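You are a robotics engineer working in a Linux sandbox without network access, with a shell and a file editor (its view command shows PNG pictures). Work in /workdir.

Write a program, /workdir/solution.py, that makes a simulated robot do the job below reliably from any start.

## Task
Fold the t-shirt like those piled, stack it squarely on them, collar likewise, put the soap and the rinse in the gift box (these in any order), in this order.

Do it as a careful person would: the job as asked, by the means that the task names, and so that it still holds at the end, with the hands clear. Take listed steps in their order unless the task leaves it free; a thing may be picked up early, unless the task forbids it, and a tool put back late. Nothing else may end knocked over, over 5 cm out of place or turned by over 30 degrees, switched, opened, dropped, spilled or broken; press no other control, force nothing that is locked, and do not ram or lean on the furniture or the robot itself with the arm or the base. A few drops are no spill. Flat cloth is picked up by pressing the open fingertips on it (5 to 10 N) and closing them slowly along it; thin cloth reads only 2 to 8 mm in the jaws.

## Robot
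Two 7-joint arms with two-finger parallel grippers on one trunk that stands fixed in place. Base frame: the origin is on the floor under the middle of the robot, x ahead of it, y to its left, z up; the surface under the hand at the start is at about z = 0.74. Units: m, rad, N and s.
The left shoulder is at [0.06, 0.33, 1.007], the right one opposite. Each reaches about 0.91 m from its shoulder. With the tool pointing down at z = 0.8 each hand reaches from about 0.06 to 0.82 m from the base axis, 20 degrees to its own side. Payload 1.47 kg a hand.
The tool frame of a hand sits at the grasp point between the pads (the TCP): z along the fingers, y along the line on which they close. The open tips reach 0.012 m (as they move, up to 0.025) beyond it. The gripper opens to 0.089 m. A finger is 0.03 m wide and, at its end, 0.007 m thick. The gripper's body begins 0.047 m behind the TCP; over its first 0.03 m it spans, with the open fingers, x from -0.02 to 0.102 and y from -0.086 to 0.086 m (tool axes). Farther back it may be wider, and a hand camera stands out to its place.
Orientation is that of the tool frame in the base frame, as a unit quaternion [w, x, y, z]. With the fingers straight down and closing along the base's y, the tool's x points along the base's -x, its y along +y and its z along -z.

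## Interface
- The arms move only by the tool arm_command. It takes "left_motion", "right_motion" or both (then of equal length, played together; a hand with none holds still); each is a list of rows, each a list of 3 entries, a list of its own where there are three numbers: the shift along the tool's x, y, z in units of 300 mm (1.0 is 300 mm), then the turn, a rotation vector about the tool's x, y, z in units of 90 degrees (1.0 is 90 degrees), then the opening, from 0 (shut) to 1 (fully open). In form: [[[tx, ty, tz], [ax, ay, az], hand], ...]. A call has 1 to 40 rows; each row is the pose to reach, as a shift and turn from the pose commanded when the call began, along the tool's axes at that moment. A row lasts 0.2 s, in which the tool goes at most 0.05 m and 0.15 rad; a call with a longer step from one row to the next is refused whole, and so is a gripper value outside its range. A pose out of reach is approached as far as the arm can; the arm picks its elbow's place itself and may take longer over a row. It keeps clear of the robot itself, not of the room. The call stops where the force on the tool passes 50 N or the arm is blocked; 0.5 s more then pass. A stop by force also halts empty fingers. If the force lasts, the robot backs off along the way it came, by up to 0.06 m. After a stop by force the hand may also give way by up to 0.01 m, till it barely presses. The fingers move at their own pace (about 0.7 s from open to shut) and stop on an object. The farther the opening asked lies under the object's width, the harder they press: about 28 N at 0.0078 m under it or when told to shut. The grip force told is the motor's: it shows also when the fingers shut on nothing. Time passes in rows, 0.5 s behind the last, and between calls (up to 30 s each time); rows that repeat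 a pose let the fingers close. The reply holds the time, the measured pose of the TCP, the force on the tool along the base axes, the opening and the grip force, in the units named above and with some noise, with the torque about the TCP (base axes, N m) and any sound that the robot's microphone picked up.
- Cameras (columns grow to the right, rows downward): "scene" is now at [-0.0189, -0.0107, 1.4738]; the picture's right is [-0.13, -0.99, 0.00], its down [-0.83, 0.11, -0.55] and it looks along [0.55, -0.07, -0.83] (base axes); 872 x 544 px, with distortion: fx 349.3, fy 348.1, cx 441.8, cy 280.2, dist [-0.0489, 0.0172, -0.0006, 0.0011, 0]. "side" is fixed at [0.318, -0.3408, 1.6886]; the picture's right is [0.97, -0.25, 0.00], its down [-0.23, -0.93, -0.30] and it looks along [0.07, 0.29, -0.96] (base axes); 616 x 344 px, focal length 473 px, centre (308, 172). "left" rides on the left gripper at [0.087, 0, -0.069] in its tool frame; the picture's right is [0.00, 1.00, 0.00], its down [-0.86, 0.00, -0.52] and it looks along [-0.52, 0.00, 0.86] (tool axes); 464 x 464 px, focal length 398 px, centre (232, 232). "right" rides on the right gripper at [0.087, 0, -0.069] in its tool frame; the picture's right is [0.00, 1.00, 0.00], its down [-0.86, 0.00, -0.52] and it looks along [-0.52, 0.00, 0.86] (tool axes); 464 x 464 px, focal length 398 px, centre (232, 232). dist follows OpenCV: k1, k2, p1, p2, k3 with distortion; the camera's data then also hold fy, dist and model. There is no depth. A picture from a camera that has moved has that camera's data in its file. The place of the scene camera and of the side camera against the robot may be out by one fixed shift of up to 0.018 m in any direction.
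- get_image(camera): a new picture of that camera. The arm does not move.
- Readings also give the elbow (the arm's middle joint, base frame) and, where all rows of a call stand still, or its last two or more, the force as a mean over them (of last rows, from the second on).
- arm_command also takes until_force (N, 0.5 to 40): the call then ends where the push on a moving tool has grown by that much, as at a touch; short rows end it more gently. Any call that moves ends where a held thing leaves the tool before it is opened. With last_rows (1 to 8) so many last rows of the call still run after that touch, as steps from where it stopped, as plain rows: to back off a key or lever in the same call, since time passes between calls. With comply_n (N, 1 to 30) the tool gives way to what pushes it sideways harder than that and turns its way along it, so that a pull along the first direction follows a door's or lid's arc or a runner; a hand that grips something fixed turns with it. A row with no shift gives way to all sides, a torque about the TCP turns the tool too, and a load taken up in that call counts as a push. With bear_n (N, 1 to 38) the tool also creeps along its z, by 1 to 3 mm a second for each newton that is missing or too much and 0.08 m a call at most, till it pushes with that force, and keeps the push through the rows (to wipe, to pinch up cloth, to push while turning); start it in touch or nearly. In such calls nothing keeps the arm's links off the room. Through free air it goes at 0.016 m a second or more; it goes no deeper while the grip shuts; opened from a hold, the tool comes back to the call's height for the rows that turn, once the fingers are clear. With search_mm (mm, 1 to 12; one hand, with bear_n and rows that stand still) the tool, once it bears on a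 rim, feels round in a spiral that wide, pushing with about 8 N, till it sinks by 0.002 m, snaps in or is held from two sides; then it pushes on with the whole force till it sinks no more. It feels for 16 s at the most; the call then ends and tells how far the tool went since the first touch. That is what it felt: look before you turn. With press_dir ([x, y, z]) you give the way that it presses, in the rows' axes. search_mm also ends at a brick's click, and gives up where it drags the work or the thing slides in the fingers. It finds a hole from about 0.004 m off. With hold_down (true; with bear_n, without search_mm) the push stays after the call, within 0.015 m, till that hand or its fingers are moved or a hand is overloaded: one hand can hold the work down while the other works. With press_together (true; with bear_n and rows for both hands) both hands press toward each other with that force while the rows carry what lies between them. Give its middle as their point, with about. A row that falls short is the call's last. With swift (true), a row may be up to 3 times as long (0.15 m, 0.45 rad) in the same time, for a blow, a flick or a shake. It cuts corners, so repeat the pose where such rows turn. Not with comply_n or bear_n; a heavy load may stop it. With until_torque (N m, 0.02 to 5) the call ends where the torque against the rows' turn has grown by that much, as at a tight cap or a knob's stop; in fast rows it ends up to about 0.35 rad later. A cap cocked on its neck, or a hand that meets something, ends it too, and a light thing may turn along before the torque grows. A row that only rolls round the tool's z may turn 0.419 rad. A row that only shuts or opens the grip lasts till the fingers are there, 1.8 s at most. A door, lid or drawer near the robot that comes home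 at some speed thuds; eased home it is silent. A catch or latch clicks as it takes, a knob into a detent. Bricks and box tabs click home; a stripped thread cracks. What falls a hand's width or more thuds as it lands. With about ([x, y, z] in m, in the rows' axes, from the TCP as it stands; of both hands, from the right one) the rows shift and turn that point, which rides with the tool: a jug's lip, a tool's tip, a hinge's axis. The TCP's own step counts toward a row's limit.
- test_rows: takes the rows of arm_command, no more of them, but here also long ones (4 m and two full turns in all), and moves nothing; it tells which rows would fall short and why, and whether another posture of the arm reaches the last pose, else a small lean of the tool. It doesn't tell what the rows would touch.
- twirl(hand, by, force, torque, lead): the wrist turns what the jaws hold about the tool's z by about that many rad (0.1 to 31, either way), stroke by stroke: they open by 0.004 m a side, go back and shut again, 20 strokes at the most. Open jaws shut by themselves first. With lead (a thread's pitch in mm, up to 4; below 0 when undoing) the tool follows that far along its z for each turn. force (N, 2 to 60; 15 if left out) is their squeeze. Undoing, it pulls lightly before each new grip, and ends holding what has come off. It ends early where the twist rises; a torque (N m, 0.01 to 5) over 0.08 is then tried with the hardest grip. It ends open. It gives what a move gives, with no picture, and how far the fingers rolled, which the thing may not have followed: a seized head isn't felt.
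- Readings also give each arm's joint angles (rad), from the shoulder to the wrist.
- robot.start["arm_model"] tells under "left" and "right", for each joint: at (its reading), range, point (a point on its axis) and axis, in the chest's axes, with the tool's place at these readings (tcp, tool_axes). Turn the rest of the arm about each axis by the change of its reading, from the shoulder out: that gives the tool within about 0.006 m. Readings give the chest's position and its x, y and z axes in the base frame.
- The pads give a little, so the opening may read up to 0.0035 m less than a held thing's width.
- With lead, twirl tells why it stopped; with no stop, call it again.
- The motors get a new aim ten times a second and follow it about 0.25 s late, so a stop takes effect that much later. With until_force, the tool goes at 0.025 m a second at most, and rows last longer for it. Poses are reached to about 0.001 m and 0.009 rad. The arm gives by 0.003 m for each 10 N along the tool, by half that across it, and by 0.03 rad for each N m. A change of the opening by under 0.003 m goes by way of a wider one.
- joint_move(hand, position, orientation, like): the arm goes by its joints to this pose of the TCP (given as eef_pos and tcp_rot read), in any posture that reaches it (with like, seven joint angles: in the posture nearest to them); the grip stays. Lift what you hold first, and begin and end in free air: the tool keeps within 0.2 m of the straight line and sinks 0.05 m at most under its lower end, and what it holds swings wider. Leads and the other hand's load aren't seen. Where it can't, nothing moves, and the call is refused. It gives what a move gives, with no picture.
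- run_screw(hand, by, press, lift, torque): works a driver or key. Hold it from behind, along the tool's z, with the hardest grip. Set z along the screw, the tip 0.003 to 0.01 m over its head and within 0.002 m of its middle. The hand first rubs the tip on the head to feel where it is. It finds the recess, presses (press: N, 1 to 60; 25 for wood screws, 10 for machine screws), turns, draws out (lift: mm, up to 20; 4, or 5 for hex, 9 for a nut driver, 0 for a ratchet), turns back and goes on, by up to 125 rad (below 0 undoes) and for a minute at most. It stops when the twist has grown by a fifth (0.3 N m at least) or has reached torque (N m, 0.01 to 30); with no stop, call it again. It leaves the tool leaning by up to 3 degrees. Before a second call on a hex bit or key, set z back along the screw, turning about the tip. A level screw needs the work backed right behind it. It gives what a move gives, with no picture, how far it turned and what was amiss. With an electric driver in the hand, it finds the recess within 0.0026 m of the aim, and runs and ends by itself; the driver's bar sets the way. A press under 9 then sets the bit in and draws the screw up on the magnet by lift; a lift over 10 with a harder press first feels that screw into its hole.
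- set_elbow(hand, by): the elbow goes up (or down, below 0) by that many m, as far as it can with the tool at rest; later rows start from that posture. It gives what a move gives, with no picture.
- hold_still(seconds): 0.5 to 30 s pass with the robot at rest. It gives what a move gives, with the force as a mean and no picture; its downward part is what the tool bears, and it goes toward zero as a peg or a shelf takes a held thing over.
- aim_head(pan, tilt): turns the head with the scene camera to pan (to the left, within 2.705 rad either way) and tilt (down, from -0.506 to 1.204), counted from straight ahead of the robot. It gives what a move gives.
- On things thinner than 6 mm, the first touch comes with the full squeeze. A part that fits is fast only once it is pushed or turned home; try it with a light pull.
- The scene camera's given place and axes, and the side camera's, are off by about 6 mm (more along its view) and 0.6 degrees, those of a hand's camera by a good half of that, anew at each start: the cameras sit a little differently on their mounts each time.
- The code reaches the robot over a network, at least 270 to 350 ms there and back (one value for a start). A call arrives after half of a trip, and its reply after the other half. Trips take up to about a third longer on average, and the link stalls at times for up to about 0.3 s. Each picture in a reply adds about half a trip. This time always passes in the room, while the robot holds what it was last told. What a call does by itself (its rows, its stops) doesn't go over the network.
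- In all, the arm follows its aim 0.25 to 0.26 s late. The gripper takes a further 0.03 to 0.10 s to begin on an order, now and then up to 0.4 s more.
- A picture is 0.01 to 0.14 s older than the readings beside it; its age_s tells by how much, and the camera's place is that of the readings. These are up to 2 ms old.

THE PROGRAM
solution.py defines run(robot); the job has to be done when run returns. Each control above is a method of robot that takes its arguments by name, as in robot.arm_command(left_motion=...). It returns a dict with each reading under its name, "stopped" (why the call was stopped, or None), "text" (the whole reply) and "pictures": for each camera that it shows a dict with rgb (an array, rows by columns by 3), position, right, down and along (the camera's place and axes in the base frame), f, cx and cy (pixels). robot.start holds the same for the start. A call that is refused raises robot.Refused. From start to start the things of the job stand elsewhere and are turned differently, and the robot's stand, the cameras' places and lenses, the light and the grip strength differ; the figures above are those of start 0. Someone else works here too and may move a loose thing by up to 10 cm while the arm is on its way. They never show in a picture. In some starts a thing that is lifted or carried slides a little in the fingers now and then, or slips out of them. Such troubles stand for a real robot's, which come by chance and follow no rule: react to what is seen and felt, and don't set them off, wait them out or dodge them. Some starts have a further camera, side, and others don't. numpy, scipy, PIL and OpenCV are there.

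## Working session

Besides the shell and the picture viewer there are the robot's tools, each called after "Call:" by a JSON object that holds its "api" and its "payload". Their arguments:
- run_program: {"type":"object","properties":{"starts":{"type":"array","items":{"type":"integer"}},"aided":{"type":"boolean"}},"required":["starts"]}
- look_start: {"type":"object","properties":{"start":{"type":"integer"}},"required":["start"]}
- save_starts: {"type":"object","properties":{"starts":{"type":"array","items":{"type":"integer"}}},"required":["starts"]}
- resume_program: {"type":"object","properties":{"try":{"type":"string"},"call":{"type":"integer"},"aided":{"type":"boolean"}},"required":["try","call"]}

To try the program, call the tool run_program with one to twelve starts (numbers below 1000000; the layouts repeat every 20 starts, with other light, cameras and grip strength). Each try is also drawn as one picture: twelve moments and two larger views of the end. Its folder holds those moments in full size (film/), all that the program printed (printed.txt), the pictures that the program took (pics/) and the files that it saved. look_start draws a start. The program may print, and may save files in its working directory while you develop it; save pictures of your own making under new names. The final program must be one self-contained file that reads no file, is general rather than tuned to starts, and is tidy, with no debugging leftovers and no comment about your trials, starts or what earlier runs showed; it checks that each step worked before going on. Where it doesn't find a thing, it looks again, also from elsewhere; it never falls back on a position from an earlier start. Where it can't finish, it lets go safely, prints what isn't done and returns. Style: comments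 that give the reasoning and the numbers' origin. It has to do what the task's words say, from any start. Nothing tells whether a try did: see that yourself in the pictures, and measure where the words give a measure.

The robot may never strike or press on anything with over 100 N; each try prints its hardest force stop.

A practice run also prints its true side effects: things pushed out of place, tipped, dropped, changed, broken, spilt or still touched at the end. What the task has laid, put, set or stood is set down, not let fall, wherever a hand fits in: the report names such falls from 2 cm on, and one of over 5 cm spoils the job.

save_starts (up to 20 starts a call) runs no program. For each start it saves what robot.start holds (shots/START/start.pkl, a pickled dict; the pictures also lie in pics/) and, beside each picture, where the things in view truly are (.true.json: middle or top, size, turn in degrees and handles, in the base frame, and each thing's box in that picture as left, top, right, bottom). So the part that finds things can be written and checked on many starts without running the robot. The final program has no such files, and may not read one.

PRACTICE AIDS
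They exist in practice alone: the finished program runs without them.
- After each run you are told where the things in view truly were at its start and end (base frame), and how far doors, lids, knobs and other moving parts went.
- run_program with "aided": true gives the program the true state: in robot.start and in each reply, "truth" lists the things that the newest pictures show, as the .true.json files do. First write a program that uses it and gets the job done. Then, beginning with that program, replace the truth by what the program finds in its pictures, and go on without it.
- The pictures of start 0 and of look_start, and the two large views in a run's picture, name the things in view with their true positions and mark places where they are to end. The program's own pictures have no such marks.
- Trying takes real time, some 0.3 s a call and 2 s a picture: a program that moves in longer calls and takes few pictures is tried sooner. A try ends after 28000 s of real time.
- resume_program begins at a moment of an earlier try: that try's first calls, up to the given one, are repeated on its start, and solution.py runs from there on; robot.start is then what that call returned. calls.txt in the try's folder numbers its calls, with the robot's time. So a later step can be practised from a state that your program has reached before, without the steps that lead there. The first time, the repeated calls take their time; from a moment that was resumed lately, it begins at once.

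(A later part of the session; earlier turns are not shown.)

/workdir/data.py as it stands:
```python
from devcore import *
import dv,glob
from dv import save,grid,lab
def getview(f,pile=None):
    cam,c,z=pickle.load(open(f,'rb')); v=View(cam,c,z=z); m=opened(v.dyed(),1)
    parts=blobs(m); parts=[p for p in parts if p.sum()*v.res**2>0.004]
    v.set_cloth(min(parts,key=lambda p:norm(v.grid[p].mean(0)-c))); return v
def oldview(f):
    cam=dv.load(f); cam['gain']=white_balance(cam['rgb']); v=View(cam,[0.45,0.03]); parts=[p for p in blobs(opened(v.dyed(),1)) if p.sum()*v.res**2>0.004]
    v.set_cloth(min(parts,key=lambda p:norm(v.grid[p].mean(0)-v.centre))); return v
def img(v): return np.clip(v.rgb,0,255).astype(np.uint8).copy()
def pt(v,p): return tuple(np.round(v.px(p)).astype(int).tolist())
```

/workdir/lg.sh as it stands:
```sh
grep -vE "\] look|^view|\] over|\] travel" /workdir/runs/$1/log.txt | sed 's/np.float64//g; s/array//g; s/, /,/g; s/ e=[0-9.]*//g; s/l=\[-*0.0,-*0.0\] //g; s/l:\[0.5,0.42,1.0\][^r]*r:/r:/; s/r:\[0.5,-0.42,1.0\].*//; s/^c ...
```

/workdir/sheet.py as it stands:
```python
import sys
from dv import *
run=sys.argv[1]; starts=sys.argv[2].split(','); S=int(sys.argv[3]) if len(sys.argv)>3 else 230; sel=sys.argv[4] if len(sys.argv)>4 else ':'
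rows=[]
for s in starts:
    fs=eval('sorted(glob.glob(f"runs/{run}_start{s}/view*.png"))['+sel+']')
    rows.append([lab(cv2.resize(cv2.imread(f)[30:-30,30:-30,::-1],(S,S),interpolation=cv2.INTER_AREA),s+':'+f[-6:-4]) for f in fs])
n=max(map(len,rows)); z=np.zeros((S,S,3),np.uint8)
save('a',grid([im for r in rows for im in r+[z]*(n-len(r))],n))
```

```bash
cd /workdir; grep -n "force on the tool passed\|STOP" runs/011_start297/log.txt | cut -c1-330 | head -40; ls runs/011_start297 | head -50
```

```text
26:c=0.54[   63s t=64.1] feel STOP SHORT l:[0.5, 0.42, 1.0] y=3.14 l=[0.0, 0.0] g=0.0890 F=[-0.5, -0.6, 0.3] e=0.01 r:[0.352, -0.545, 0.759] y=3.14 l=[0.0, 0.0] g=0.0360 F=[-0.8, -0.1, 0.6] e=0.00
34:c=0.55[   75s t=77.8] feel STOP SHORT l:[0.5, 0.42, 1.0] y=3.14 l=[0.0, 0.0] g=0.0890 F=[-0.1, 0.6, 0.0] e=0.01 r:[0.601, -0.342, 0.745] y=1.56 l=[-0.0, 0.0] g=0.0622 F=[0.1, -0.2, 1.6] e=0.06
39:c=0.58[   90s t=88.4] feel STOP SHORT l:[0.5, 0.42, 1.0] y=3.14 l=[0.0, 0.0] g=0.0890 F=[0.7, 0.5, -0.2] e=0.01 r:[0.478, -0.569, 0.753] y=1.56 l=[0.0, 0.0] g=0.0430 F=[0.0, 0.1, -0.2] e=0.04
52:c=0.53[  119s t=110.6] box STOP SHORT l:[0.5, 0.42, 1.0] y=3.14 l=[0.0, 0.0] g=0.0890 F=[-1.1, -0.1, -0.5] e=0.01 r:[0.349, -0.352, 0.763] y=3.14 l=[-0.12, -0.0] g=0.0029 F=[-0.3, -0.6, 0.8] e=0.12
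90:c=0.16[  442s t=195.6] stretch STOP SHORT l:[0.447, 0.014, 1.206] y=3.14 l=[0.06, -0.14] g=0.0040 F=[-0.7, -2.8, -0.1] e=0.00 r:[0.45, -0.25, 1.209] y=3.14 l=[-0.01, -0.0] g=0.0035 F=[-0.8, 2.4, 0.2] e=0.01
106:c=0.08[  572s t=229.3] lift STOP SHORT l:[0.451, 0.092, 0.819] y=2.12 l=[0.0, 0.0] g=0.0028 F=[0.6, -0.3, -1.6] e=0.02 r:[0.367, -0.178, 0.819] y=3.26 l=[0.01, 0.0] g=0.0043 F=[0.7, 0.5, -0.3] e=0.05
108:   > stopped in row 4 (right hand): the force on the tool passed its limit at 50 N (the readings are from after the stop); the commanded pose is now the measured one
165:c=0.09[  926s t=317.2] stretch STOP SHORT l:[0.449, -0.028, 1.206] y=3.13 l=[0.04, -0.15] g=0.0036 F=[-0.1, -5.0, -0.7] e=0.01 r:[0.448, -0.207, 1.209] y=3.16 l=[-0.0, 0.0] g=0.0035 F=[0.5, 3.9, 0.7] e=0.00
193:c=0.04[ 1085s t=358.1] stretch STOP l:[0.28, 0.062, 1.069] y=0.99 l=[-0.0, -0.0] g=0.0041 F=[2.2, -1.4, 0.1] e=0.06 r:[0.603, 0.061, 1.065] y=2.43 l=[0.29, 0.03] g=0.0045 F=[-2.6, -0.6, -0.3] e=0.01
221:c=0.16[ 1275s t=399.9] stretch STOP SHORT l:[0.446, 0.015, 1.206] y=0.00 l=[0.05, -0.14] g=0.0034 F=[0.1, -2.0, -0.8] e=0.02 r:[0.448, -0.254, 1.204] y=3.14 l=[-0.01, 0.01] g=0.0041 F=[0.5, 1.9, -1.0] e=0.00
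270:c=0.05[ 1487s t=465.6] touch STOP l:[0.23, -0.083, 0.748] y=0.15 l=[-0.0, 0.0] g=0.0398 F=[-0.3, 0.8, 0.4] e=0.06 r:[0.271, -0.256, 0.755] y=3.30 l=[-0.36, -0.06] g=0.0405 F=[-1.2, -0.2, 1.5] e=0.01
275:c=-0.07[ 1559s t=478.4] lift STOP SHORT l:[0.329, -0.188, 1.186] y=2.27 l=[-0.1, -0.51] g=0.0042 F=[0.0, -0.1, -0.3] e=0.01 r:[0.454, -0.084, 1.189] y=5.41 l=[0.08, 0.27] g=0.0036 F=[0.6, 0.5, -0.7] e=0.00
284:c=-0.03[ 1598s t=487.5] travel STOP SHORT l:[0.352, -0.146, 0.909] y=2.96 l=[-0.1, -0.37] g=0.0461 F=[-0.8, 1.2, 2.3] e=0.02 r:[0.499, -0.061, 0.915] y=3.15 l=[0.05, 0.18] g=0.0509 F=[-2.6, 5.9, 3.4] e=0.00
286:   > stopped in row 9 (left hand): the force on the tool passed its limit at 74 N (the readings are from after the stop) (hand on the other arm); the commanded pose is now the measured one
287:c=-0.01[ 1601s t=489.7] travel STOP SHORT l:[0.34, -0.174, 0.914] y=2.79 l=[-0.16, -0.27] g=0.0794 F=[-1.3, -3.4, -1.3] e=0.03 r:[0.504, -0.157, 0.932] y=3.10 l=[0.09, 0.07] g=0.0887 F=[0.7, -5.0, -1.7] e=0.00
291:   > stopped in row 3 (left hand): the force on the tool passed its limit at 169 N (the readings are from after the stop) (hand on the other arm); the commanded pose is now the measured one
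292:c=-0.02[ 1602s t=491.2] travel STOP SHORT l:[0.296, -0.171, 0.863] y=2.70 l=[-0.18, -0.07] g=0.0844 F=[-25.1, -10.9, -10.5] e=0.04 r:[0.504, -0.157, 0.932] y=3.10 l=[0.09, 0.07] g=0.0887 F=[-3.8, 22.7, -3.4] e=0.05
297:   > stopped in row 2 (left hand): the force on the tool passed its limit at 266 N (the readings are from after the stop) (hand on the other arm); the commanded pose is now the measured one
calls.txt
film
film.png
log.txt
pics
printed.txt
solution.py
view00.pkl
view00.png
view01.pkl
view01.png
view02.pkl
view02.png
view03.pkl
view03.png
view04.pkl
view04.png
view05.pkl
view05.png
view06.pkl
view06.png
view07.pkl
view07.png
view08.pkl
view08.png
view09.pkl
view09.png
```

```bash
cd /workdir; sed -n '92,125p;260,310p' runs/011_start297/log.txt | sed 's/np.float64//g; s/array//g' | cut -c1-330
```

```text
c=0.14[  466s t=199.5] lay  l:[0.718, 0.01, 0.75] y=3.14 l=[0.09, -0.12] g=0.0040 F=[-0.9, -1.3, 1.5] e=0.02 r:[0.718, -0.245, 0.75] y=3.14 l=[0.0, 0.0] g=0.0035 F=[-1.3, 1.7, 1.2] e=0.04
c=0.13[  477s t=201.6] release  l:[0.718, 0.01, 0.855] y=3.14 l=[0.09, -0.12] g=0.0401 F=[0.2, 0.2, 0.4] e=0.02 r:[0.718, -0.245, 0.855] y=3.14 l=[0.0, 0.0] g=0.0394 F=[0.8, 0.4, -0.3] e=0.03
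c=0.13[  483s t=204.6] travel  l:[0.5, 0.42, 1.0] y=3.14 l=[0.0, 0.0] g=0.0882 F=[-0.4, 0.0, 0.9] e=0.00 r:[0.5, -0.42, 1.0] y=3.14 l=[0.0, 0.0] g=0.0890 F=[-0.5, 0.5, 0.5] e=0.01
c=0.14[  485s t=207.8] travel  l:[0.511, -0.118, 1.195] y=3.14 l=[0.54, 0.0] g=0.0882 F=[1.0, -0.5, 0.3] e=0.04 r:[0.5, -0.42, 1.0] y=3.14 l=[0.0, 0.0] g=0.0890 F=[-0.8, 0.4, -0.1] e=0.01
view 2 [ 0.538 -0.118]
fit Pose([0.5208, -0.1181],180.9,1,misfit 0.179) 0.129404
hem guesses [(Pose([0.5103, -0.1118],178.8,1,misfit 0.397), 0.3), (Pose([0.4047, -0.1114],178.5,1,misfit 0.331), 0.22)]
tips ((([ 0.352, -0.178]), ([0.993, 0.116]), 0.33520597219467163), (([0.444, 0.104]), ([ 0.519, -0.855]), 0.3720584511756897))
lay plan [(1.07), (1.31), (2.13), (1.29), (1.39), (2.26), (0.4), (0.61), (1.01), (0.47), (0.72), (1.06)] ('right', 'left') 3.141592653589793
c=0.14[  492s t=214.3] travel  l:[0.5, 0.42, 1.0] y=3.14 l=[0.0, 0.0] g=0.0882 F=[-0.1, 0.5, 0.2] e=0.00 r:[0.5, -0.42, 1.0] y=3.14 l=[0.0, 0.0] g=0.0890 F=[-0.3, -0.6, 0.6] e=0.01
c=0.13[  495s t=217.1] travel  l:[0.452, 0.092, 0.856] y=2.12 l=[0.0, 0.0] g=0.0399 F=[0.1, -0.5, 1.2] e=0.01 r:[0.367, -0.176, 0.856] y=3.26 l=[-0.0, 0.0] g=0.0401 F=[0.7, -0.1, -0.4] e=0.06
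c=0.13[  497s t=218.4] down  l:[0.452, 0.092, 0.796] y=2.12 l=[0.0, 0.0] g=0.0399 F=[-0.2, -0.1, 0.7] e=0.03 r:[0.367, -0.176, 0.796] y=3.26 l=[-0.0, 0.0] g=0.0401 F=[0.2, 1.2, -0.4] e=0.03
c=0.13[  502s t=221.0] touch  l:[0.452, 0.092, 0.75] y=2.12 l=[0.0, 0.0] g=0.0399 F=[-0.1, -0.4, 0.3] e=0.03 r:[0.367, -0.176, 0.75] y=3.26 l=[-0.0, 0.0] g=0.0401 F=[0.2, -0.2, 0.4] e=0.01
c=0.13[  553s t=227.7] pinch  l:[0.454, 0.095, 0.743] y=2.12 l=[-0.0, -0.0] g=0.0028 F=[-1.0, -0.2, 5.4] e=0.03 r:[0.371, -0.178, 0.743] y=3.25 l=[0.01, -0.01] g=0.0043 F=[0.8, -1.8, 4.8] e=0.01
c=0.08[  572s t=229.3] lift STOP SHORT l:[0.451, 0.092, 0.819] y=2.12 l=[0.0, 0.0] g=0.0028 F=[0.6, -0.3, -1.6] e=0.02 r:[0.367, -0.178, 0.819] y=3.26 l=[0.01, 0.0] g=0.0043 F=[0.7, 0.5, -0.3] e=0.05
   > stops so far: 1, the hardest at 50 N
   > stopped in row 4 (right hand): the force on the tool passed its limit at 50 N (the readings are from after the stop); the commanded pose is now the measured one
c=0.13[  582s t=230.8] give up  l:[0.482, 0.017, 0.79] y=2.12 l=[0.0, 0.0] g=0.0028 F=[-0.4, 0.5, 0.4] e=0.04 r:[0.398, -0.252, 0.79] y=3.26 l=[0.01, 0.0] g=0.0043 F=[0.5, 0.1, 0.0] e=0.02
   > stops so far: 1, the hardest at 50 N
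c=0.13[  592s t=233.0] release  l:[0.482, 0.017, 0.895] y=2.12 l=[0.0, 0.0] g=0.0399 F=[0.1, -1.2, 0.0] e=0.02 r:[0.398, -0.252, 0.895] y=3.26 l=[0.01, 0.0] g=0.0403 F=[-0.1, -0.1, -0.8] e=0.05
   > stops so far: 1, the hardest at 50 N
c=0.13[  594s t=235.9] travel  l:[0.5, 0.42, 1.0] y=3.14 l=[0.0, 0.0] g=0.0889 F=[-0.2, 0.5, -0.6] e=0.00 r:[0.5, -0.42, 1.0] y=3.14 l=[0.0, 0.0] g=0.0887 F=[-0.3, -0.1, -0.4] e=0.01
   > stops so far: 1, the hardest at 50 N
c=0.14[  598s t=239.7] travel  l:[0.504, -0.118, 1.194] y=3.14 l=[0.56, -0.02] g=0.0889 F=[0.7, 0.8, -0.4] e=0.04 r:[0.5, -0.42, 1.0] y=3.14 l=[0.0, 0.0] g=0.0887 F=[-0.2, -0.5, 0.2] e=0.01
   > stops so far: 1, the hardest at 50 N
view 3 [ 0.542 -0.129]
fit Pose([0.4872, -0.1261],184.2,1,misfit 0.443) 0.098456
hem guesses [(Pose([0.6684, -0.2014],342.6,1,misfit 0.341), 0.22)]
tips ((([ 0.412, -0.317]), ([0.53 , 0.848]), 0.3359597325325012), (([0.686, 0.041]), ([-0.526, -0.851]), 0.4274020195007324))
lay plan [(1.04), (1.27), (2.17), (1.57), (1.67), (2.71), (0.46), (0.6), (1.01), (0.51), (0.76), (1.05)] ('right', 'left') 3.141592653589793
c=0.14[  606s t=246.5] travel  l:[0.5, 0.42, 1.0] y=3.14 l=[0.0, 0.0] g=0.0889 F=[-0.8, -0.3, 0.9] e=0.00 r:[0.5, -0.42, 1.0] y=3.14 l=[0.0, 0.0] g=0.0887 F=[1.0, -1.2, -0.7] e=0.01
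   > stops so far: 1, the hardest at 50 N
c=0.26[  608s t=249.9] travel  l:[0.678, 0.029, 0.856] y=1.02 l=[0.0, 0.0] g=0.0400 F=[0.1, 0.2, -1.0] e=0.03 r:[0.42, -0.304, 0.856] y=1.01 l=[-0.0, 0.0] g=0.0394 F=[0.7, 1.2, 0.5] e=0.05
   > stops so far: 1, the hardest at 50 N
fit Pose([0.4771, -0.1374],16.2,1,misfit 0.274) 0.1151
hem guesses [(Pose([0.4982, -0.1078],12.2,1,misfit 0.293), 0.3), (Pose([0.498, -0.1072],12.4,1,misfit 0.293), 0.22), (Pose([0.4339, -0.2724],-74.6,1,misfit 0.333), 0.42)]
hem [(([ 0.216, -0.064]), ([ 0.148, -0.989]), ([0.989, 0.148])), (([ 0.262, -0.284]), ([-0.155,  0.988]), ([0.988, 0.155]))] Pose([0.456, -0.1175],180.0,1,misfit 0.000)
lay plan [(13.77), (21.6), (21.79), (22.19), (21.83), (22.08), (22.28), (21.86), (22.14), (22.76), (22.39), (22.66), (23.29)] ('left', 'right') 1.5707963267948966
c=0.16[ 1474s t=457.9] travel  l:[0.5, 0.42, 1.0] y=3.14 l=[0.0, 0.0] g=0.0889 F=[0.4, -0.9, -0.5] e=0.01 r:[0.5, -0.42, 1.0] y=3.14 l=[0.0, 0.0] g=0.0885 F=[0.2, 0.4, -0.6] e=0.00
   > stops so far: 1, the hardest at 50 N
c=0.05[ 1477s t=461.4] travel  l:[0.232, -0.086, 0.856] y=0.15 l=[0.0, 0.0] g=0.0398 F=[-0.2, 0.1, -0.1] e=0.01 r:[0.27, -0.257, 0.856] y=3.30 l=[-0.36, -0.06] g=0.0405 F=[0.0, -0.2, -0.6] e=0.03
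   > stops so far: 1, the hardest at 50 N
c=0.05[ 1478s t=462.7] down  l:[0.232, -0.086, 0.796] y=0.15 l=[0.0, 0.0] g=0.0398 F=[0.1, -0.3, -0.4] e=0.04 r:[0.27, -0.257, 0.796] y=3.30 l=[-0.36, -0.06] g=0.0405 F=[0.4, 0.1, 0.1] e=0.02
   > stops so far: 1, the hardest at 50 N
c=0.05[ 1487s t=465.6] touch STOP l:[0.23, -0.083, 0.748] y=0.15 l=[-0.0, 0.0] g=0.0398 F=[-0.3, 0.8, 0.4] e=0.06 r:[0.271, -0.256, 0.755] y=3.30 l=[-0.36, -0.06] g=0.0405 F=[-1.2, -0.2, 1.5] e=0.01
   > stops so far: 1, the hardest at 50 N
   > stopped in row 2 (right hand): the force on the tool changed by as much as was asked; the commanded pose now lies on the row's line, as far along as the tool got
c=0.05[ 1527s t=472.5] pinch  l:[0.231, -0.085, 0.743] y=0.14 l=[0.0, -0.0] g=0.0046 F=[0.1, 0.6, 6.6] e=0.06 r:[0.271, -0.256, 0.755] y=3.29 l=[-0.36, -0.06] g=0.0036 F=[0.3, -1.0, 6.2] e=0.01
   > stops so far: 1, the hardest at 50 N
c=-0.07[ 1559s t=478.4] lift STOP SHORT l:[0.329, -0.188, 1.186] y=2.27 l=[-0.1, -0.51] g=0.0042 F=[0.0, -0.1, -0.3] e=0.01 r:[0.454, -0.084, 1.189] y=5.41 l=[0.08, 0.27] g=0.0036 F=[0.6, 0.5, -0.7] e=0.00
   > left hand out of reach, approached as far as the arm can: row 26 (row 26: the arm would meet the other arm; short by 0.006 m and 0.052 rad)
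   > right hand out of reach, approached as far as the arm can: row 26 (row 26: the arm would meet the other arm; short by 0.003 m and 0.052 rad)
   > stops so far: 2, the hardest at 50 N
   > stopped in row 26 (left hand): the arm was blocked (arm near the other arm); the commanded pose is now the measured one
c=-0.00[ 1586s t=482.0] give up  l:[0.378, -0.169, 0.79] y=2.27 l=[-0.1, -0.51] g=0.0042 F=[-0.7, -0.2, 1.0] e=0.06 r:[0.502, -0.066, 0.79] y=5.41 l=[0.08, 0.27] g=0.0036 F=[-0.4, -0.8, 1.0] e=0.01
   > stops so far: 2, the hardest at 50 N
c=-0.00[ 1597s t=484.8] release  l:[0.378, -0.169, 0.895] y=2.27 l=[-0.1, -0.51] g=0.0402 F=[0.0, -0.3, -0.3] e=0.03 r:[0.502, -0.066, 0.895] y=5.41 l=[0.08, 0.27] g=0.0395 F=[0.4, 0.3, 0.2] e=0.00
   > stops so far: 2, the hardest at 50 N
c=-0.03[ 1598s t=487.5] travel STOP SHORT l:[0.352, -0.146, 0.909] y=2.96 l=[-0.1, -0.37] g=0.0461 F=[-0.8, 1.2, 2.3] e=0.02 r:[0.499, -0.061, 0.915] y=3.15 l=[0.05, 0.18] g=0.0509 F=[-2.6, 5.9, 3.4] e=0.00
   > stops so far: 3, the hardest at 74 N
   > stopped in row 9 (left hand): the force on the tool passed its limit at 74 N (the readings are from after the stop) (hand on the other arm); the commanded pose is now the measured one
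c=-0.01[ 1601s t=489.7] travel STOP SHORT l:[0.34, -0.174, 0.914] y=2.79 l=[-0.16, -0.27] g=0.0794 F=[-1.3, -3.4, -1.3] e=0.03 r:[0.504, -0.157, 0.932] y=3.10 l=[0.09, 0.07] g=0.0887 F=[0.7, -5.0, -1.7] e=0.00
   > the left wrist leant on something, up to 210 N
   > hardest press of base, trunk or arm so far: 172 N
   > stops so far: 4, the hardest at 169 N
   > stopped in row 3 (left hand): the force on the tool passed its limit at 169 N (the readings are from after the stop) (hand on the other arm); the commanded pose is now the measured one
c=-0.02[ 1602s t=491.2] travel STOP SHORT l:[0.296, -0.171, 0.863] y=2.70 l=[-0.18, -0.07] g=0.0844 F=[-25.1, -10.9, -10.5] e=0.04 r:[0.504, -0.157, 0.932] y=3.10 l=[0.09, 0.07] g=0.0887 F=[-3.8, 22.7, -3.4] e=0.05
   > left hand out of reach, approached as far as the arm can: row 2 (row 2: the arm would meet the other arm; short by 0.065 m and 0.175 rad)
   > the left wrist leant on something, up to 472 N
   > hardest press of base, trunk or arm so far: 381 N
   > stops so far: 5, the hardest at 266 N
   > stopped in row 2 (left hand): the force on the tool passed its limit at 266 N (the readings are from after the stop) (hand on the other arm); the commanded pose is now the measured one
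c=-0.02[ 1604s t=493.8] travel  SHORT l:[0.305, -0.149, 0.884] y=2.71 l=[-0.13, -0.06] g=0.0886 F=[0.2, -0.1, 0.4] e=0.03 r:[0.514, -0.127, 0.963] y=3.08 l=[0.15, -0.01] g=0.0887 F=[-0.2, 0.1, -0.5] e=0.00
   > left hand out of reach, approached as far as the arm can: row 1 (row 1: the arm would meet the other arm; short by 0.073 m and 0.052 rad)
   > the left wrist leant on something, up to 64 N
   > hardest press of base, trunk or arm so far: 381 N
   > stops so far: 5, the hardest at 266 N
c=-0.02[ 1608s t=498.6] travel  l:[0.5, 0.42, 1.0] y=3.14 l=[0.0, 0.0] g=0.0886 F=[-0.9, 0.9, 0.2] e=0.01 r:[0.5, -0.42, 1.0] y=3.14 l=[0.0, 0.0] g=0.0887 F=[-0.3, 0.0, -0.4] e=0.01
   > hardest press of base, trunk or arm so far: 381 N
   > stops so far: 5, the hardest at 266 N
c=0.16[ 1610s t=501.8] travel  l:[0.392, -0.082, 1.195] y=3.14 l=[0.54, 0.0] g=0.0886 F=[-0.4, -1.1, 0.4] e=0.00 r:[0.5, -0.42, 1.0] y=3.14 l=[0.0, 0.0] g=0.0887 F=[0.3, -0.1, 0.4] e=0.01
   > hardest press of base, trunk or arm so far: 381 N
   > stops so far: 5, the hardest at 266 N
view 9 [ 0.419 -0.082]
fit Pose([0.2943, 0.0684],130.1,1,misfit 0.806) 0.03234
```

```bash
cd /workdir; python sheet.py 011 297,269,276 200 ':9'; cat dv.py sv.py | head -80
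```

```text
import json,glob,sys,os,pickle
from lib import *
def load(p):
    c=json.load(open(p.replace('.png','.json')))
    c={k:(np.array(v) if isinstance(v,list) else v) for k,v in c.items()}
    c['rgb']=cv2.imread(p)[...,::-1].copy(); return c
def save(n,im): cv2.imwrite('/workdir/v/'+n+'.png',np.ascontiguousarray(im[...,::-1]) if im.ndim==3 else im)
def grid(ims,cols):
    h=max(i.shape[0] for i in ims); w=max(i.shape[1] for i in ims)
    ims=[np.pad(i if i.ndim==3 else np.dstack([i]*3),((0,h-i.shape[0]),(0,w-i.shape[1]),(0,0))) for i in ims]
    while len(ims)%cols: ims.append(np.zeros_like(ims[0]))
    return np.vstack([np.hstack(ims[i:i+cols]) for i in range(0,len(ims),cols)])
def lab(im,t):
    im=np.ascontiguousarray(im); cv2.putText(im,t,(3,14),0,0.45,(0,0,0),3); cv2.putText(im,t,(3,14),0,0.45,(255,255,0),1); return im
from data import *
def survey(n):
    f=glob.glob(f'runs/00[78]_start{200+n}/survey.pkl')[0]
    D,T,p=pickle.load(open(f,'rb')); return D,T,Block(p['centre'],p['angle'],p['size'],p['top'])
def bal(c): return np.clip(c['rgb']*c['gain'],0,255).astype(np.uint8)
def survey(n):
    f=glob.glob(f'runs/00[78]_start{200+n}/survey.pkl')[0]
    D,T,p=pickle.load(open(f,'rb')); G={}
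    for k,c in D.items():
        cam='scene' if k=='head' else 'left' if k in('L','C','P0','P1') else 'right'
        g=white_balance(c['rgb'])
        if g is not None: G[cam]=g
        c['gain']=G[cam]
    return D,T,Block(p['centre'],p['angle'],p['size'],p['top'])
```

View /workdir/v/a.png

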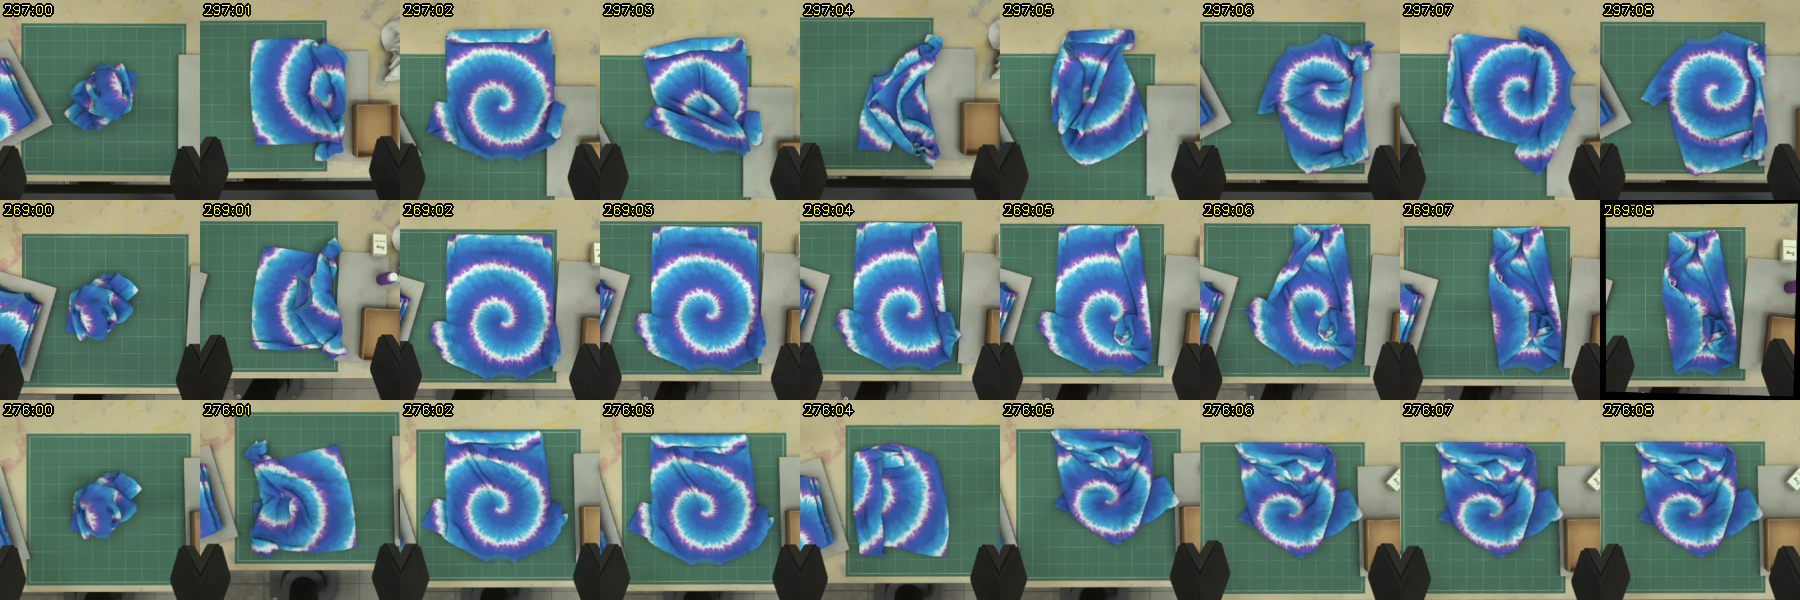

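```bash
cd /workdir; grep -h "^c=" runs/0{09,10,11}_*/log.txt | awk -F'[=[]' '{print $2}' | sort -n | uniq -c | head -14; for d in runs/0{09,10,11}_*; do grep -H -A3 -E "^c=(-|0.0[0-3])" $d/log.txt | grep -E "c=(-|0.0[0-3])|other arm" | sed 's/runs\///; s/\/log.txt//; s/, /,/g; s/F=[^ ]* //g' | cut -c1-200; done | head -70
```

```text
      1 -0.08
      1 -0.07
      2 -0.06
      6 -0.05
      1 -0.04
     17 -0.03
     19 -0.02
     18 -0.01
     26 -0.00
     22 0.00
     54 0.01
    174 0.02
    416 0.03
    221 0.04
010_start240:c=0.03[  424s t=121.3] lift  l:[0.319,-0.18,1.07] y=2.73 l=[-0.0,-0.15] g=0.0042 e=0.03 r:[0.537,-0.18,1.07] y=3.06 l=[0.0,0.15] g=0.0046 e=0.00
010_start240:c=0.03[  449s t=124.5] stretch  l:[0.258,-0.18,1.07] y=2.73 l=[-0.0,-0.15] g=0.0042 e=0.02 r:[0.598,-0.18,1.07] y=3.06 l=[0.0,0.15] g=0.0046 e=0.01
010_start240:c=0.03[  473s t=128.0] lay  l:[0.262,0.15,0.752] y=2.73 l=[-0.13,0.07] g=0.0042 e=0.01 r:[0.594,0.15,0.752] y=3.06 l=[0.15,0.0] g=0.0046 e=0.03
010_start240:c=0.02[  509s t=148.2] travel  l:[0.322,-0.033,0.871] y=4.67 l=[0.0,0.0] g=0.0404 e=0.01 r:[0.582,-0.028,0.871] y=4.78 l=[0.0,-0.0] g=0.0396 e=0.03
010_start240:c=0.02[  511s t=150.2] down  l:[0.322,-0.033,0.796] y=4.67 l=[0.0,0.0] g=0.0404 e=0.02 r:[0.582,-0.028,0.796] y=4.78 l=[0.0,-0.0] g=0.0396 e=0.05
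010_start240:c=0.03[  516s t=152.9] touch  l:[0.322,-0.033,0.75] y=4.67 l=[0.0,0.0] g=0.0404 e=0.03 r:[0.582,-0.028,0.75] y=4.78 l=[0.0,-0.0] g=0.0396 e=0.05
010_start240:c=0.03[  597s t=164.4] lift  l:[0.465,0.125,1.21] y=3.14 l=[0.0,0.0] g=0.0048 e=0.01 r:[0.465,-0.125,1.21] y=3.14 l=[0.0,0.0] g=0.0038 e=0.01
010_start240:c=0.02[  659s t=169.9] lay  l:[0.245,0.123,0.75] y=3.14 l=[-0.15,0.26] g=0.0048 e=0.00 r:[0.245,-0.123,0.75] y=3.14 l=[-0.26,-0.15] g=0.0032 e=0.00
010_start240:c=0.02[  678s t=171.9] release  l:[0.245,0.123,0.87] y=3.14 l=[-0.15,0.26] g=0.0404 e=0.03 r:[0.245,-0.123,0.87] y=3.14 l=[-0.26,-0.15] g=0.0403 e=0.04
010_start240:c=0.02[  680s t=174.7] travel  l:[0.5,0.42,1.0] y=3.14 l=[0.0,0.0] g=0.0888 e=0.01 r:[0.5,-0.42,1.0] y=3.14 l=[0.0,0.0] g=0.0889 e=0.01
010_start240:c=0.03[  923s t=252.4] travel  l:[0.259,-0.137,0.871] y=3.24 l=[-0.0,-0.0] g=0.0403 e=0.03 r:[0.531,-0.177,0.871] y=3.24 l=[-0.0,-0.0] g=0.0400 e=0.01
010_start240:c=0.03[  925s t=254.3] down  l:[0.259,-0.137,0.796] y=3.24 l=[-0.0,-0.0] g=0.0403 e=0.05 r:[0.531,-0.177,0.796] y=3.24 l=[-0.0,-0.0] g=0.0400 e=0.01
010_start240:c=0.03[ 1069s t=266.6] fold  l:[0.249,-0.042,0.752] y=3.24 l=[0.0,0.0] g=0.0045 e=0.03 r:[0.508,0.051,0.752] y=3.24 l=[0.0,0.0] g=0.0031 e=0.02
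010_start240:c=0.01[ 1092s t=268.8] sweep  l:[0.245,0.003,0.876] y=3.24 l=[0.0,0.0] g=0.0252 e=0.03 r:[0.503,0.096,0.876] y=3.24 l=[0.0,0.0] g=0.0253 e=0.02
010_start240:c=0.01[ 1097s t=272.0] travel  l:[0.5,0.42,1.0] y=3.14 l=[0.0,0.0] g=0.0887 e=0.01 r:[0.5,-0.42,1.0] y=3.14 l=[0.0,0.0] g=0.0887 e=0.01
010_start240:c=0.03[ 1127s t=288.9] pinch  l:[0.628,0.129,0.744] y=4.84 l=[-0.0,-0.0] g=0.0019 e=0.02 r:[0.648,-0.003,0.744] y=1.71 l=[-0.01,0.06] g=0.0000 e=0.00
010_start240:c=0.03[ 1144s t=292.2] release  l:[0.628,0.129,0.864] y=4.84 l=[-0.0,-0.0] g=0.0398 e=0.01 r:[0.648,-0.003,0.864] y=1.71 l=[-0.01,0.06] g=0.0400 e=0.00
010_start240:c=0.03[ 1146s t=295.2] travel  l:[0.5,0.42,1.0] y=3.14 l=[0.0,0.0] g=0.0884 e=0.01 r:[0.5,-0.42,1.0] y=3.14 l=[0.0,0.0] g=0.0886 e=0.01
010_start241:c=0.03[  384s t=92.6] lift  l:[0.591,0.26,1.07] y=3.13 l=[0.08,-0.13] g=0.0033 e=0.01 r:[0.369,0.26,1.07] y=2.55 l=[0.0,0.3] g=0.0036 e=0.03
010_start241:c=0.01[  411s t=95.8] stretch  l:[0.65,0.26,1.07] y=3.13 l=[0.08,-0.13] g=0.0033 e=0.02 r:[0.31,0.26,1.07] y=2.55 l=[0.0,0.3] g=0.0036 e=0.03
010_start241:c=0.01[  441s t=99.4] lay  l:[0.646,-0.07,0.752] y=3.13 l=[0.15,0.0] g=0.0033 e=0.04 r:[0.314,-0.07,0.752] y=2.55 l=[0.0,0.0] g=0.0031 e=0.01
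010_start241:c=0.02[  613s t=160.0] travel  l:[0.549,-0.147,0.871] y=1.82 l=[0.0,-0.0] g=0.0398 e=0.04 r:[0.285,-0.068,0.871] y=4.26 l=[-0.0,-0.0] g=0.0392 e=0.05
010_start241:c=0.02[  616s t=162.0] down  l:[0.549,-0.147,0.796] y=1.82 l=[0.0,-0.0] g=0.0398 e=0.05 r:[0.285,-0.068,0.796] y=4.26 l=[-0.0,-0.0] g=0.0392 e=0.02
010_start241:c=0.03[  623s t=164.7] touch  l:[0.549,-0.147,0.75] y=1.82 l=[0.0,-0.0] g=0.0398 e=0.05 r:[0.285,-0.068,0.75] y=4.26 l=[-0.0,-0.0] g=0.0392 e=0.00
010_start241:c=0.03[  690s t=171.4] pinch  l:[0.551,-0.144,0.742] y=1.82 l=[0.01,0.0] g=0.0036 e=0.05 r:[0.286,-0.068,0.743] y=4.26 l=[-0.0,0.0] g=0.0064 e=0.01
010_start241:c=0.03[  734s t=176.2] lift  l:[0.618,0.26,1.07] y=2.11 l=[-0.0,-0.3] g=0.0036 e=0.02 r:[0.342,0.26,1.07] y=4.56 l=[0.0,0.3] g=0.0059 e=0.05
010_start241:c=0.02[  744s t=178.0] stretch STOP SHORT l:[0.636,0.259,1.063] y=2.10 l=[-0.01,-0.3] g=0.0036 e=0.02 r:[0.328,0.259,1.068] y=4.56 l=[-0.0,0.3] g=0.0059 e=0.04
010_start241:c=0.02[  765s t=181.5] lay  l:[0.63,-0.07,0.752] y=2.11 l=[0.15,0.0] g=0.0036 e=0.04 r:[0.33,-0.07,0.752] y=4.56 l=[0.0,0.0] g=0.0059 e=0.01
010_start241:c=0.03[  937s t=214.3] lift  l:[0.597,0.26,1.07] y=2.00 l=[0.08,-0.13] g=0.0044 e=0.01 r:[0.363,0.26,1.07] y=4.02 l=[0.0,0.3] g=0.0043 e=0.03
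010_start241:c=0.02[  974s t=217.0] stretch STOP SHORT l:[0.633,0.259,1.063] y=2.00 l=[0.07,-0.12] g=0.0044 e=0.02 r:[0.326,0.258,1.066] y=4.02 l=[-0.0,0.3] g=0.0043 e=0.03
010_start241:c=0.02[ 1032s t=221.3] lay  l:[0.629,-0.07,0.752] y=2.00 l=[0.15,0.0] g=0.0044 e=0.04 r:[0.331,-0.07,0.752] y=4.02 l=[0.0,0.0] g=0.0043 e=0.01
010_start241:c=0.01[ 1084s t=239.7] travel  l:[0.587,0.227,0.871] y=1.70 l=[0.0,-0.0] g=0.0406 e=0.02 r:[0.33,0.179,0.871] y=1.91 l=[-0.0,0.0] g=0.0397 e=0.05
010_start241:c=0.01[ 1085s t=241.8] down  l:[0.587,0.227,0.796] y=1.70 l=[0.0,-0.0] g=0.0406 e=0.03 r:[0.33,0.179,0.796] y=1.91 l=[-0.0,0.0] g=0.0397 e=0.06
010_start241:c=0.02[ 1090s t=244.5] touch  l:[0.587,0.227,0.75] y=1.70 l=[0.0,-0.0] g=0.0406 e=0.03 r:[0.33,0.179,0.75] y=1.91 l=[-0.0,0.0] g=0.0397 e=0.06
010_start241:c=0.03[ 1108s t=247.9] pinch  l:[0.588,0.226,0.744] y=1.70 l=[0.0,-0.01] g=0.0044 e=0.03 r:[0.332,0.182,0.743] y=1.90 l=[0.01,0.0] g=0.0036 e=0.06
010_start241:c=0.03[ 1137s t=252.5] lift  l:[0.517,0.205,1.21] y=3.14 l=[0.0,0.0] g=0.0038 e=0.01 r:[0.517,-0.045,1.21] y=3.14 l=[0.13,0.07] g=0.0036 e=0.02
010_start241:c=0.02[ 1222s t=274.5] travel  l:[0.596,0.314,0.871] y=3.29 l=[-0.24,-0.04] g=0.0399 e=0.00 r:[0.302,0.221,0.871] y=3.29 l=[0.0,0.0] g=0.0397 e=0.05
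010_start241:c=0.02[ 1224s t=276.5] down  l:[0.596,0.314,0.796] y=3.29 l=[-0.24,-0.04] g=0.0399 e=0.00 r:[0.302,0.221,0.796] y=3.29 l=[0.0,0.0] g=0.0397 e=0.06
010_start241:c=0.01[ 1318s t=287.2] sweep  l:[0.628,0.103,0.876] y=3.29 l=[0.0,0.0] g=0.0250 e=0.01 r:[0.319,0.106,0.876] y=3.29 l=[0.0,0.0] g=0.0252 e=0.03
010_start241:c=0.01[ 1320s t=290.4] travel  l:[0.5,0.42,1.0] y=3.14 l=[0.0,0.0] g=0.0887 e=0.00 r:[0.5,-0.42,1.0] y=3.14 l=[0.0,0.0] g=0.0889 e=0.01
010_start242:c=0.03[  286s t=65.4] lift  l:[0.64,0.02,1.07] y=2.45 l=[0.15,-0.26] g=0.0039 e=0.03 r:[0.42,0.02,1.07] y=3.16 l=[0.0,0.0] g=0.0030 e=0.03
010_start242:c=0.02[  411s t=72.4] lay  l:[0.696,0.35,0.752] y=2.45 l=[0.0,0.0] g=0.0039 e=0.04 r:[0.364,0.35,0.752] y=3.16 l=[0.15,0.26] g=0.0030 e=0.06
010_start242:c=-0.03[  432s t=75.1] release  l:[0.696,0.35,0.872] y=2.45 l=[0.0,0.0] g=0.0399 e=0.03 r:[0.364,0.35,0.872] y=3.16 l=[0.15,0.26] g=0.0399 e=0.06
010_start242:c=-0.03[  436s t=78.9] travel  l:[0.5,0.42,1.0] y=3.14 l=[0.0,0.0] g=0.0886 e=0.00 r:[0.5,-0.42,1.0] y=3.14 l=[0.0,0.0] g=0.0888 e=0.00
010_start243:c=0.03[  498s t=117.6] lift  l:[0.384,-0.18,1.07] y=3.94 l=[-0.0,-0.3] g=0.0031 e=0.03 r:[0.58,-0.18,1.07] y=2.47 l=[0.0,0.0] g=0.0045 e=0.01
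010_start243:c=0.02[  538s t=122.0] stretch  l:[0.312,-0.18,1.07] y=3.94 l=[-0.0,-0.3] g=0.0031 e=0.01 r:[0.652,-0.18,1.07] y=2.47 l=[0.0,0.0] g=0.0045 e=0.02
010_start243:c=0.02[  568s t=125.8] lay  l:[0.316,0.15,0.752] y=3.94 l=[0.0,0.0] g=0.0031 e=0.01 r:[0.648,0.15,0.752] y=2.47 l=[0.3,0.0] g=0.0045 e=0.01
010_start243:c=0.02[  596s t=146.5] travel  l:[0.534,0.029,0.871] y=1.68 l=[0.0,-0.0] g=0.0396 e=0.00 r:[0.34,0.014,0.871] y=1.67 l=[-0.01,0.06] g=0.0397 e=0.01
010_start243:c=0.02[  597s t=148.5] down  l:[0.534,0.029,0.796] y=1.68 l=[0.0,-0.0] g=0.0390 e=0.00 r:[0.34,0.014,0.796] y=1.67 l=[-0.01,0.06] g=0.0397 e=0.03
010_start243:c=0.03[  603s t=151.2] touch  l:[0.534,0.029,0.75] y=1.68 l=[0.0,-0.0] g=0.0395 e=0.00 r:[0.34,0.014,0.75] y=1.67 l=[-0.01,0.06] g=0.0397 e=0.04
010_start243:c=0.03[  712s t=157.8] pinch  l:[0.532,0.029,0.743] y=1.68 l=[-0.01,0.0] g=0.0064 e=0.00 r:[0.342,0.014,0.745] y=1.66 l=[-0.0,0.06] g=0.0040 e=0.05
010_start243:c=0.03[  756s t=162.2] lift  l:[0.519,0.097,1.21] y=3.14 l=[0.15,0.0] g=0.0047 e=0.00 r:[0.519,-0.097,1.21] y=3.14 l=[0.15,0.0] g=0.0035 e=0.02
010_start243:c=0.03[  795s t=167.3] lay  l:[0.299,0.092,0.75] y=3.14 l=[-0.07,0.13] g=0.0043 e=0.00 r:[0.299,-0.092,0.75] y=3.14 l=[-0.15,0.0] g=0.0037 e=0.01
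010_start243:c=0.03[  806s t=169.4] release  l:[0.299,0.092,0.87] y=3.14 l=[-0.07,0.13] g=0.0393 e=0.01 r:[0.299,-0.092,0.87] y=3.14 l=[-0.15,0.0] g=0.0395 e=0.04
010_start243:c=0.03[  809s t=172.2] travel  l:[0.5,0.42,1.0] y=3.14 l=[0.0,0.0] g=0.0890 e=0.02 r:[0.5,-0.42,1.0] y=3.14 l=[0.0,0.0] g=0.0887 e=0.00
010_start243:c=0.03[  822s t=187.5] travel  l:[0.543,-0.19,0.871] y=1.97 l=[0.02,-0.06] g=0.0407 e=0.03 r:[0.277,-0.093,0.871] y=3.77 l=[-0.0,-0.0] g=0.0392 e=0.06
010_start243:c=0.03[  823s t=189.4] down  l:[0.543,-0.19,0.796] y=1.97 l=[0.02,-0.06] g=0.0407 e=0.03 r:[0.277,-0.093,0.796] y=3.77 l=[-0.0,-0.0] g=0.0392 e=0.04
010_start243:c=0.03[  828s t=192.1] touch  l:[0.543,-0.19,0.75] y=1.97 l=[0.02,-0.06] g=0.0407 e=0.03 r:[0.277,-0.093,0.75] y=3.77 l=[-0.0,-0.0] g=0.0402 e=0.02
010_start243:c=0.03[  914s t=198.7] pinch  l:[0.545,-0.192,0.743] y=1.97 l=[0.03,-0.06] g=0.0046 e=0.04 r:[0.277,-0.094,0.747] y=3.77 l=[-0.0,-0.0] g=0.0074 e=0.01
010_start243:c=0.03[  977s t=203.2] lift  l:[0.624,0.18,1.07] y=2.32 l=[0.08,-0.13] g=0.0046 e=0.02 r:[0.34,0.18,1.07] y=4.12 l=[0.0,0.15] g=0.0063 e=0.04
010_start243:c=0.02[ 1009s t=205.3] stretch STOP l:[0.647,0.179,1.065] y=2.33 l=[0.07,-0.12] g=0.0047 e=0.02 r:[0.315,0.179,1.067] y=4.12 l=[0.0,0.15] g=0.0063 e=0.04
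010_start243:c=0.02[ 1063s t=208.7] lay  l:[0.644,-0.15,0.752] y=2.32 l=[0.3,0.0] g=0.0046 e=0.02 r:[0.32,-0.15,0.752] y=4.12 l=[0.0,0.0] g=0.0063 e=0.01
010_start243:c=0.03[ 1492s t=279.3] lift  l:[0.627,0.18,1.07] y=2.20 l=[-0.0,-0.15] g=0.0035 e=0.00 r:[0.337,0.18,1.07] y=3.50 l=[0.0,0.15] g=0.0027 e=0.04
010_start243:c=0.03[ 1508s t=281.1] stretch  l:[0.652,0.18,1.07] y=2.20 l=[-0.0,-0.15] g=0.0035 e=0.00 r:[0.312,0.18,1.07] y=3.50 l=[0.0,0.15] g=0.0027 e=0.04
010_start243:c=0.03[ 1558s t=284.6] lay  l:[0.648,-0.15,0.752] y=2.20 l=[0.3,0.0] g=0.0035 e=0.01 r:[0.316,-0.15,0.752] y=3.50 l=[0.0,0.0] g=0.0027 e=0.01
010_start243:c=0.02[ 1636s t=303.7] travel  l:[0.31,0.065,0.871] y=2.11 l=[0.03,-0.05] g=0.0396 e=0.01 r:[0.52,0.155,0.871] y=5.37 l=[-0.07,0.1] g=0.0394 e=0.05
010_start243:c=0.02[ 1637s t=304.9] down  l:[0.31,0.065,0.796] y=2.11 l=[0.03,-0.05] g=0.0396 e=0.01 r:[0.52,0.155,0.796] y=5.37 l=[-0.07,0.1] g=0.0394 e=0.05
010_start243:c=0.03[ 1644s t=307.6] touch  l:[0.31,0.065,0.75] y=2.11 l=[0.03,-0.05] g=0.0396 e=0.01 r:[0.52,0.155,0.75] y=5.37 l=[-0.07,0.1] g=0.0394 e=0.05
010_start243:c=0.03[ 1666s t=310.8] pinch  l:[0.312,0.065,0.744] y=2.12 l=[0.03,-0.05] g=0.0041 e=0.00 r:[0.52,0.157,0.746] y=5.37 l=[-0.07,0.1] g=0.0049 e=0.05
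010_start243:c=0.02[ 1704s t=316.6] lift  l:[0.519,0.114,1.21] y=0.00 l=[0.15,0.0] g=0.0035 e=0.01 r:[0.519,-0.114,1.21] y=3.14 l=[0.15,0.0] g=0.0049 e=0.00
```

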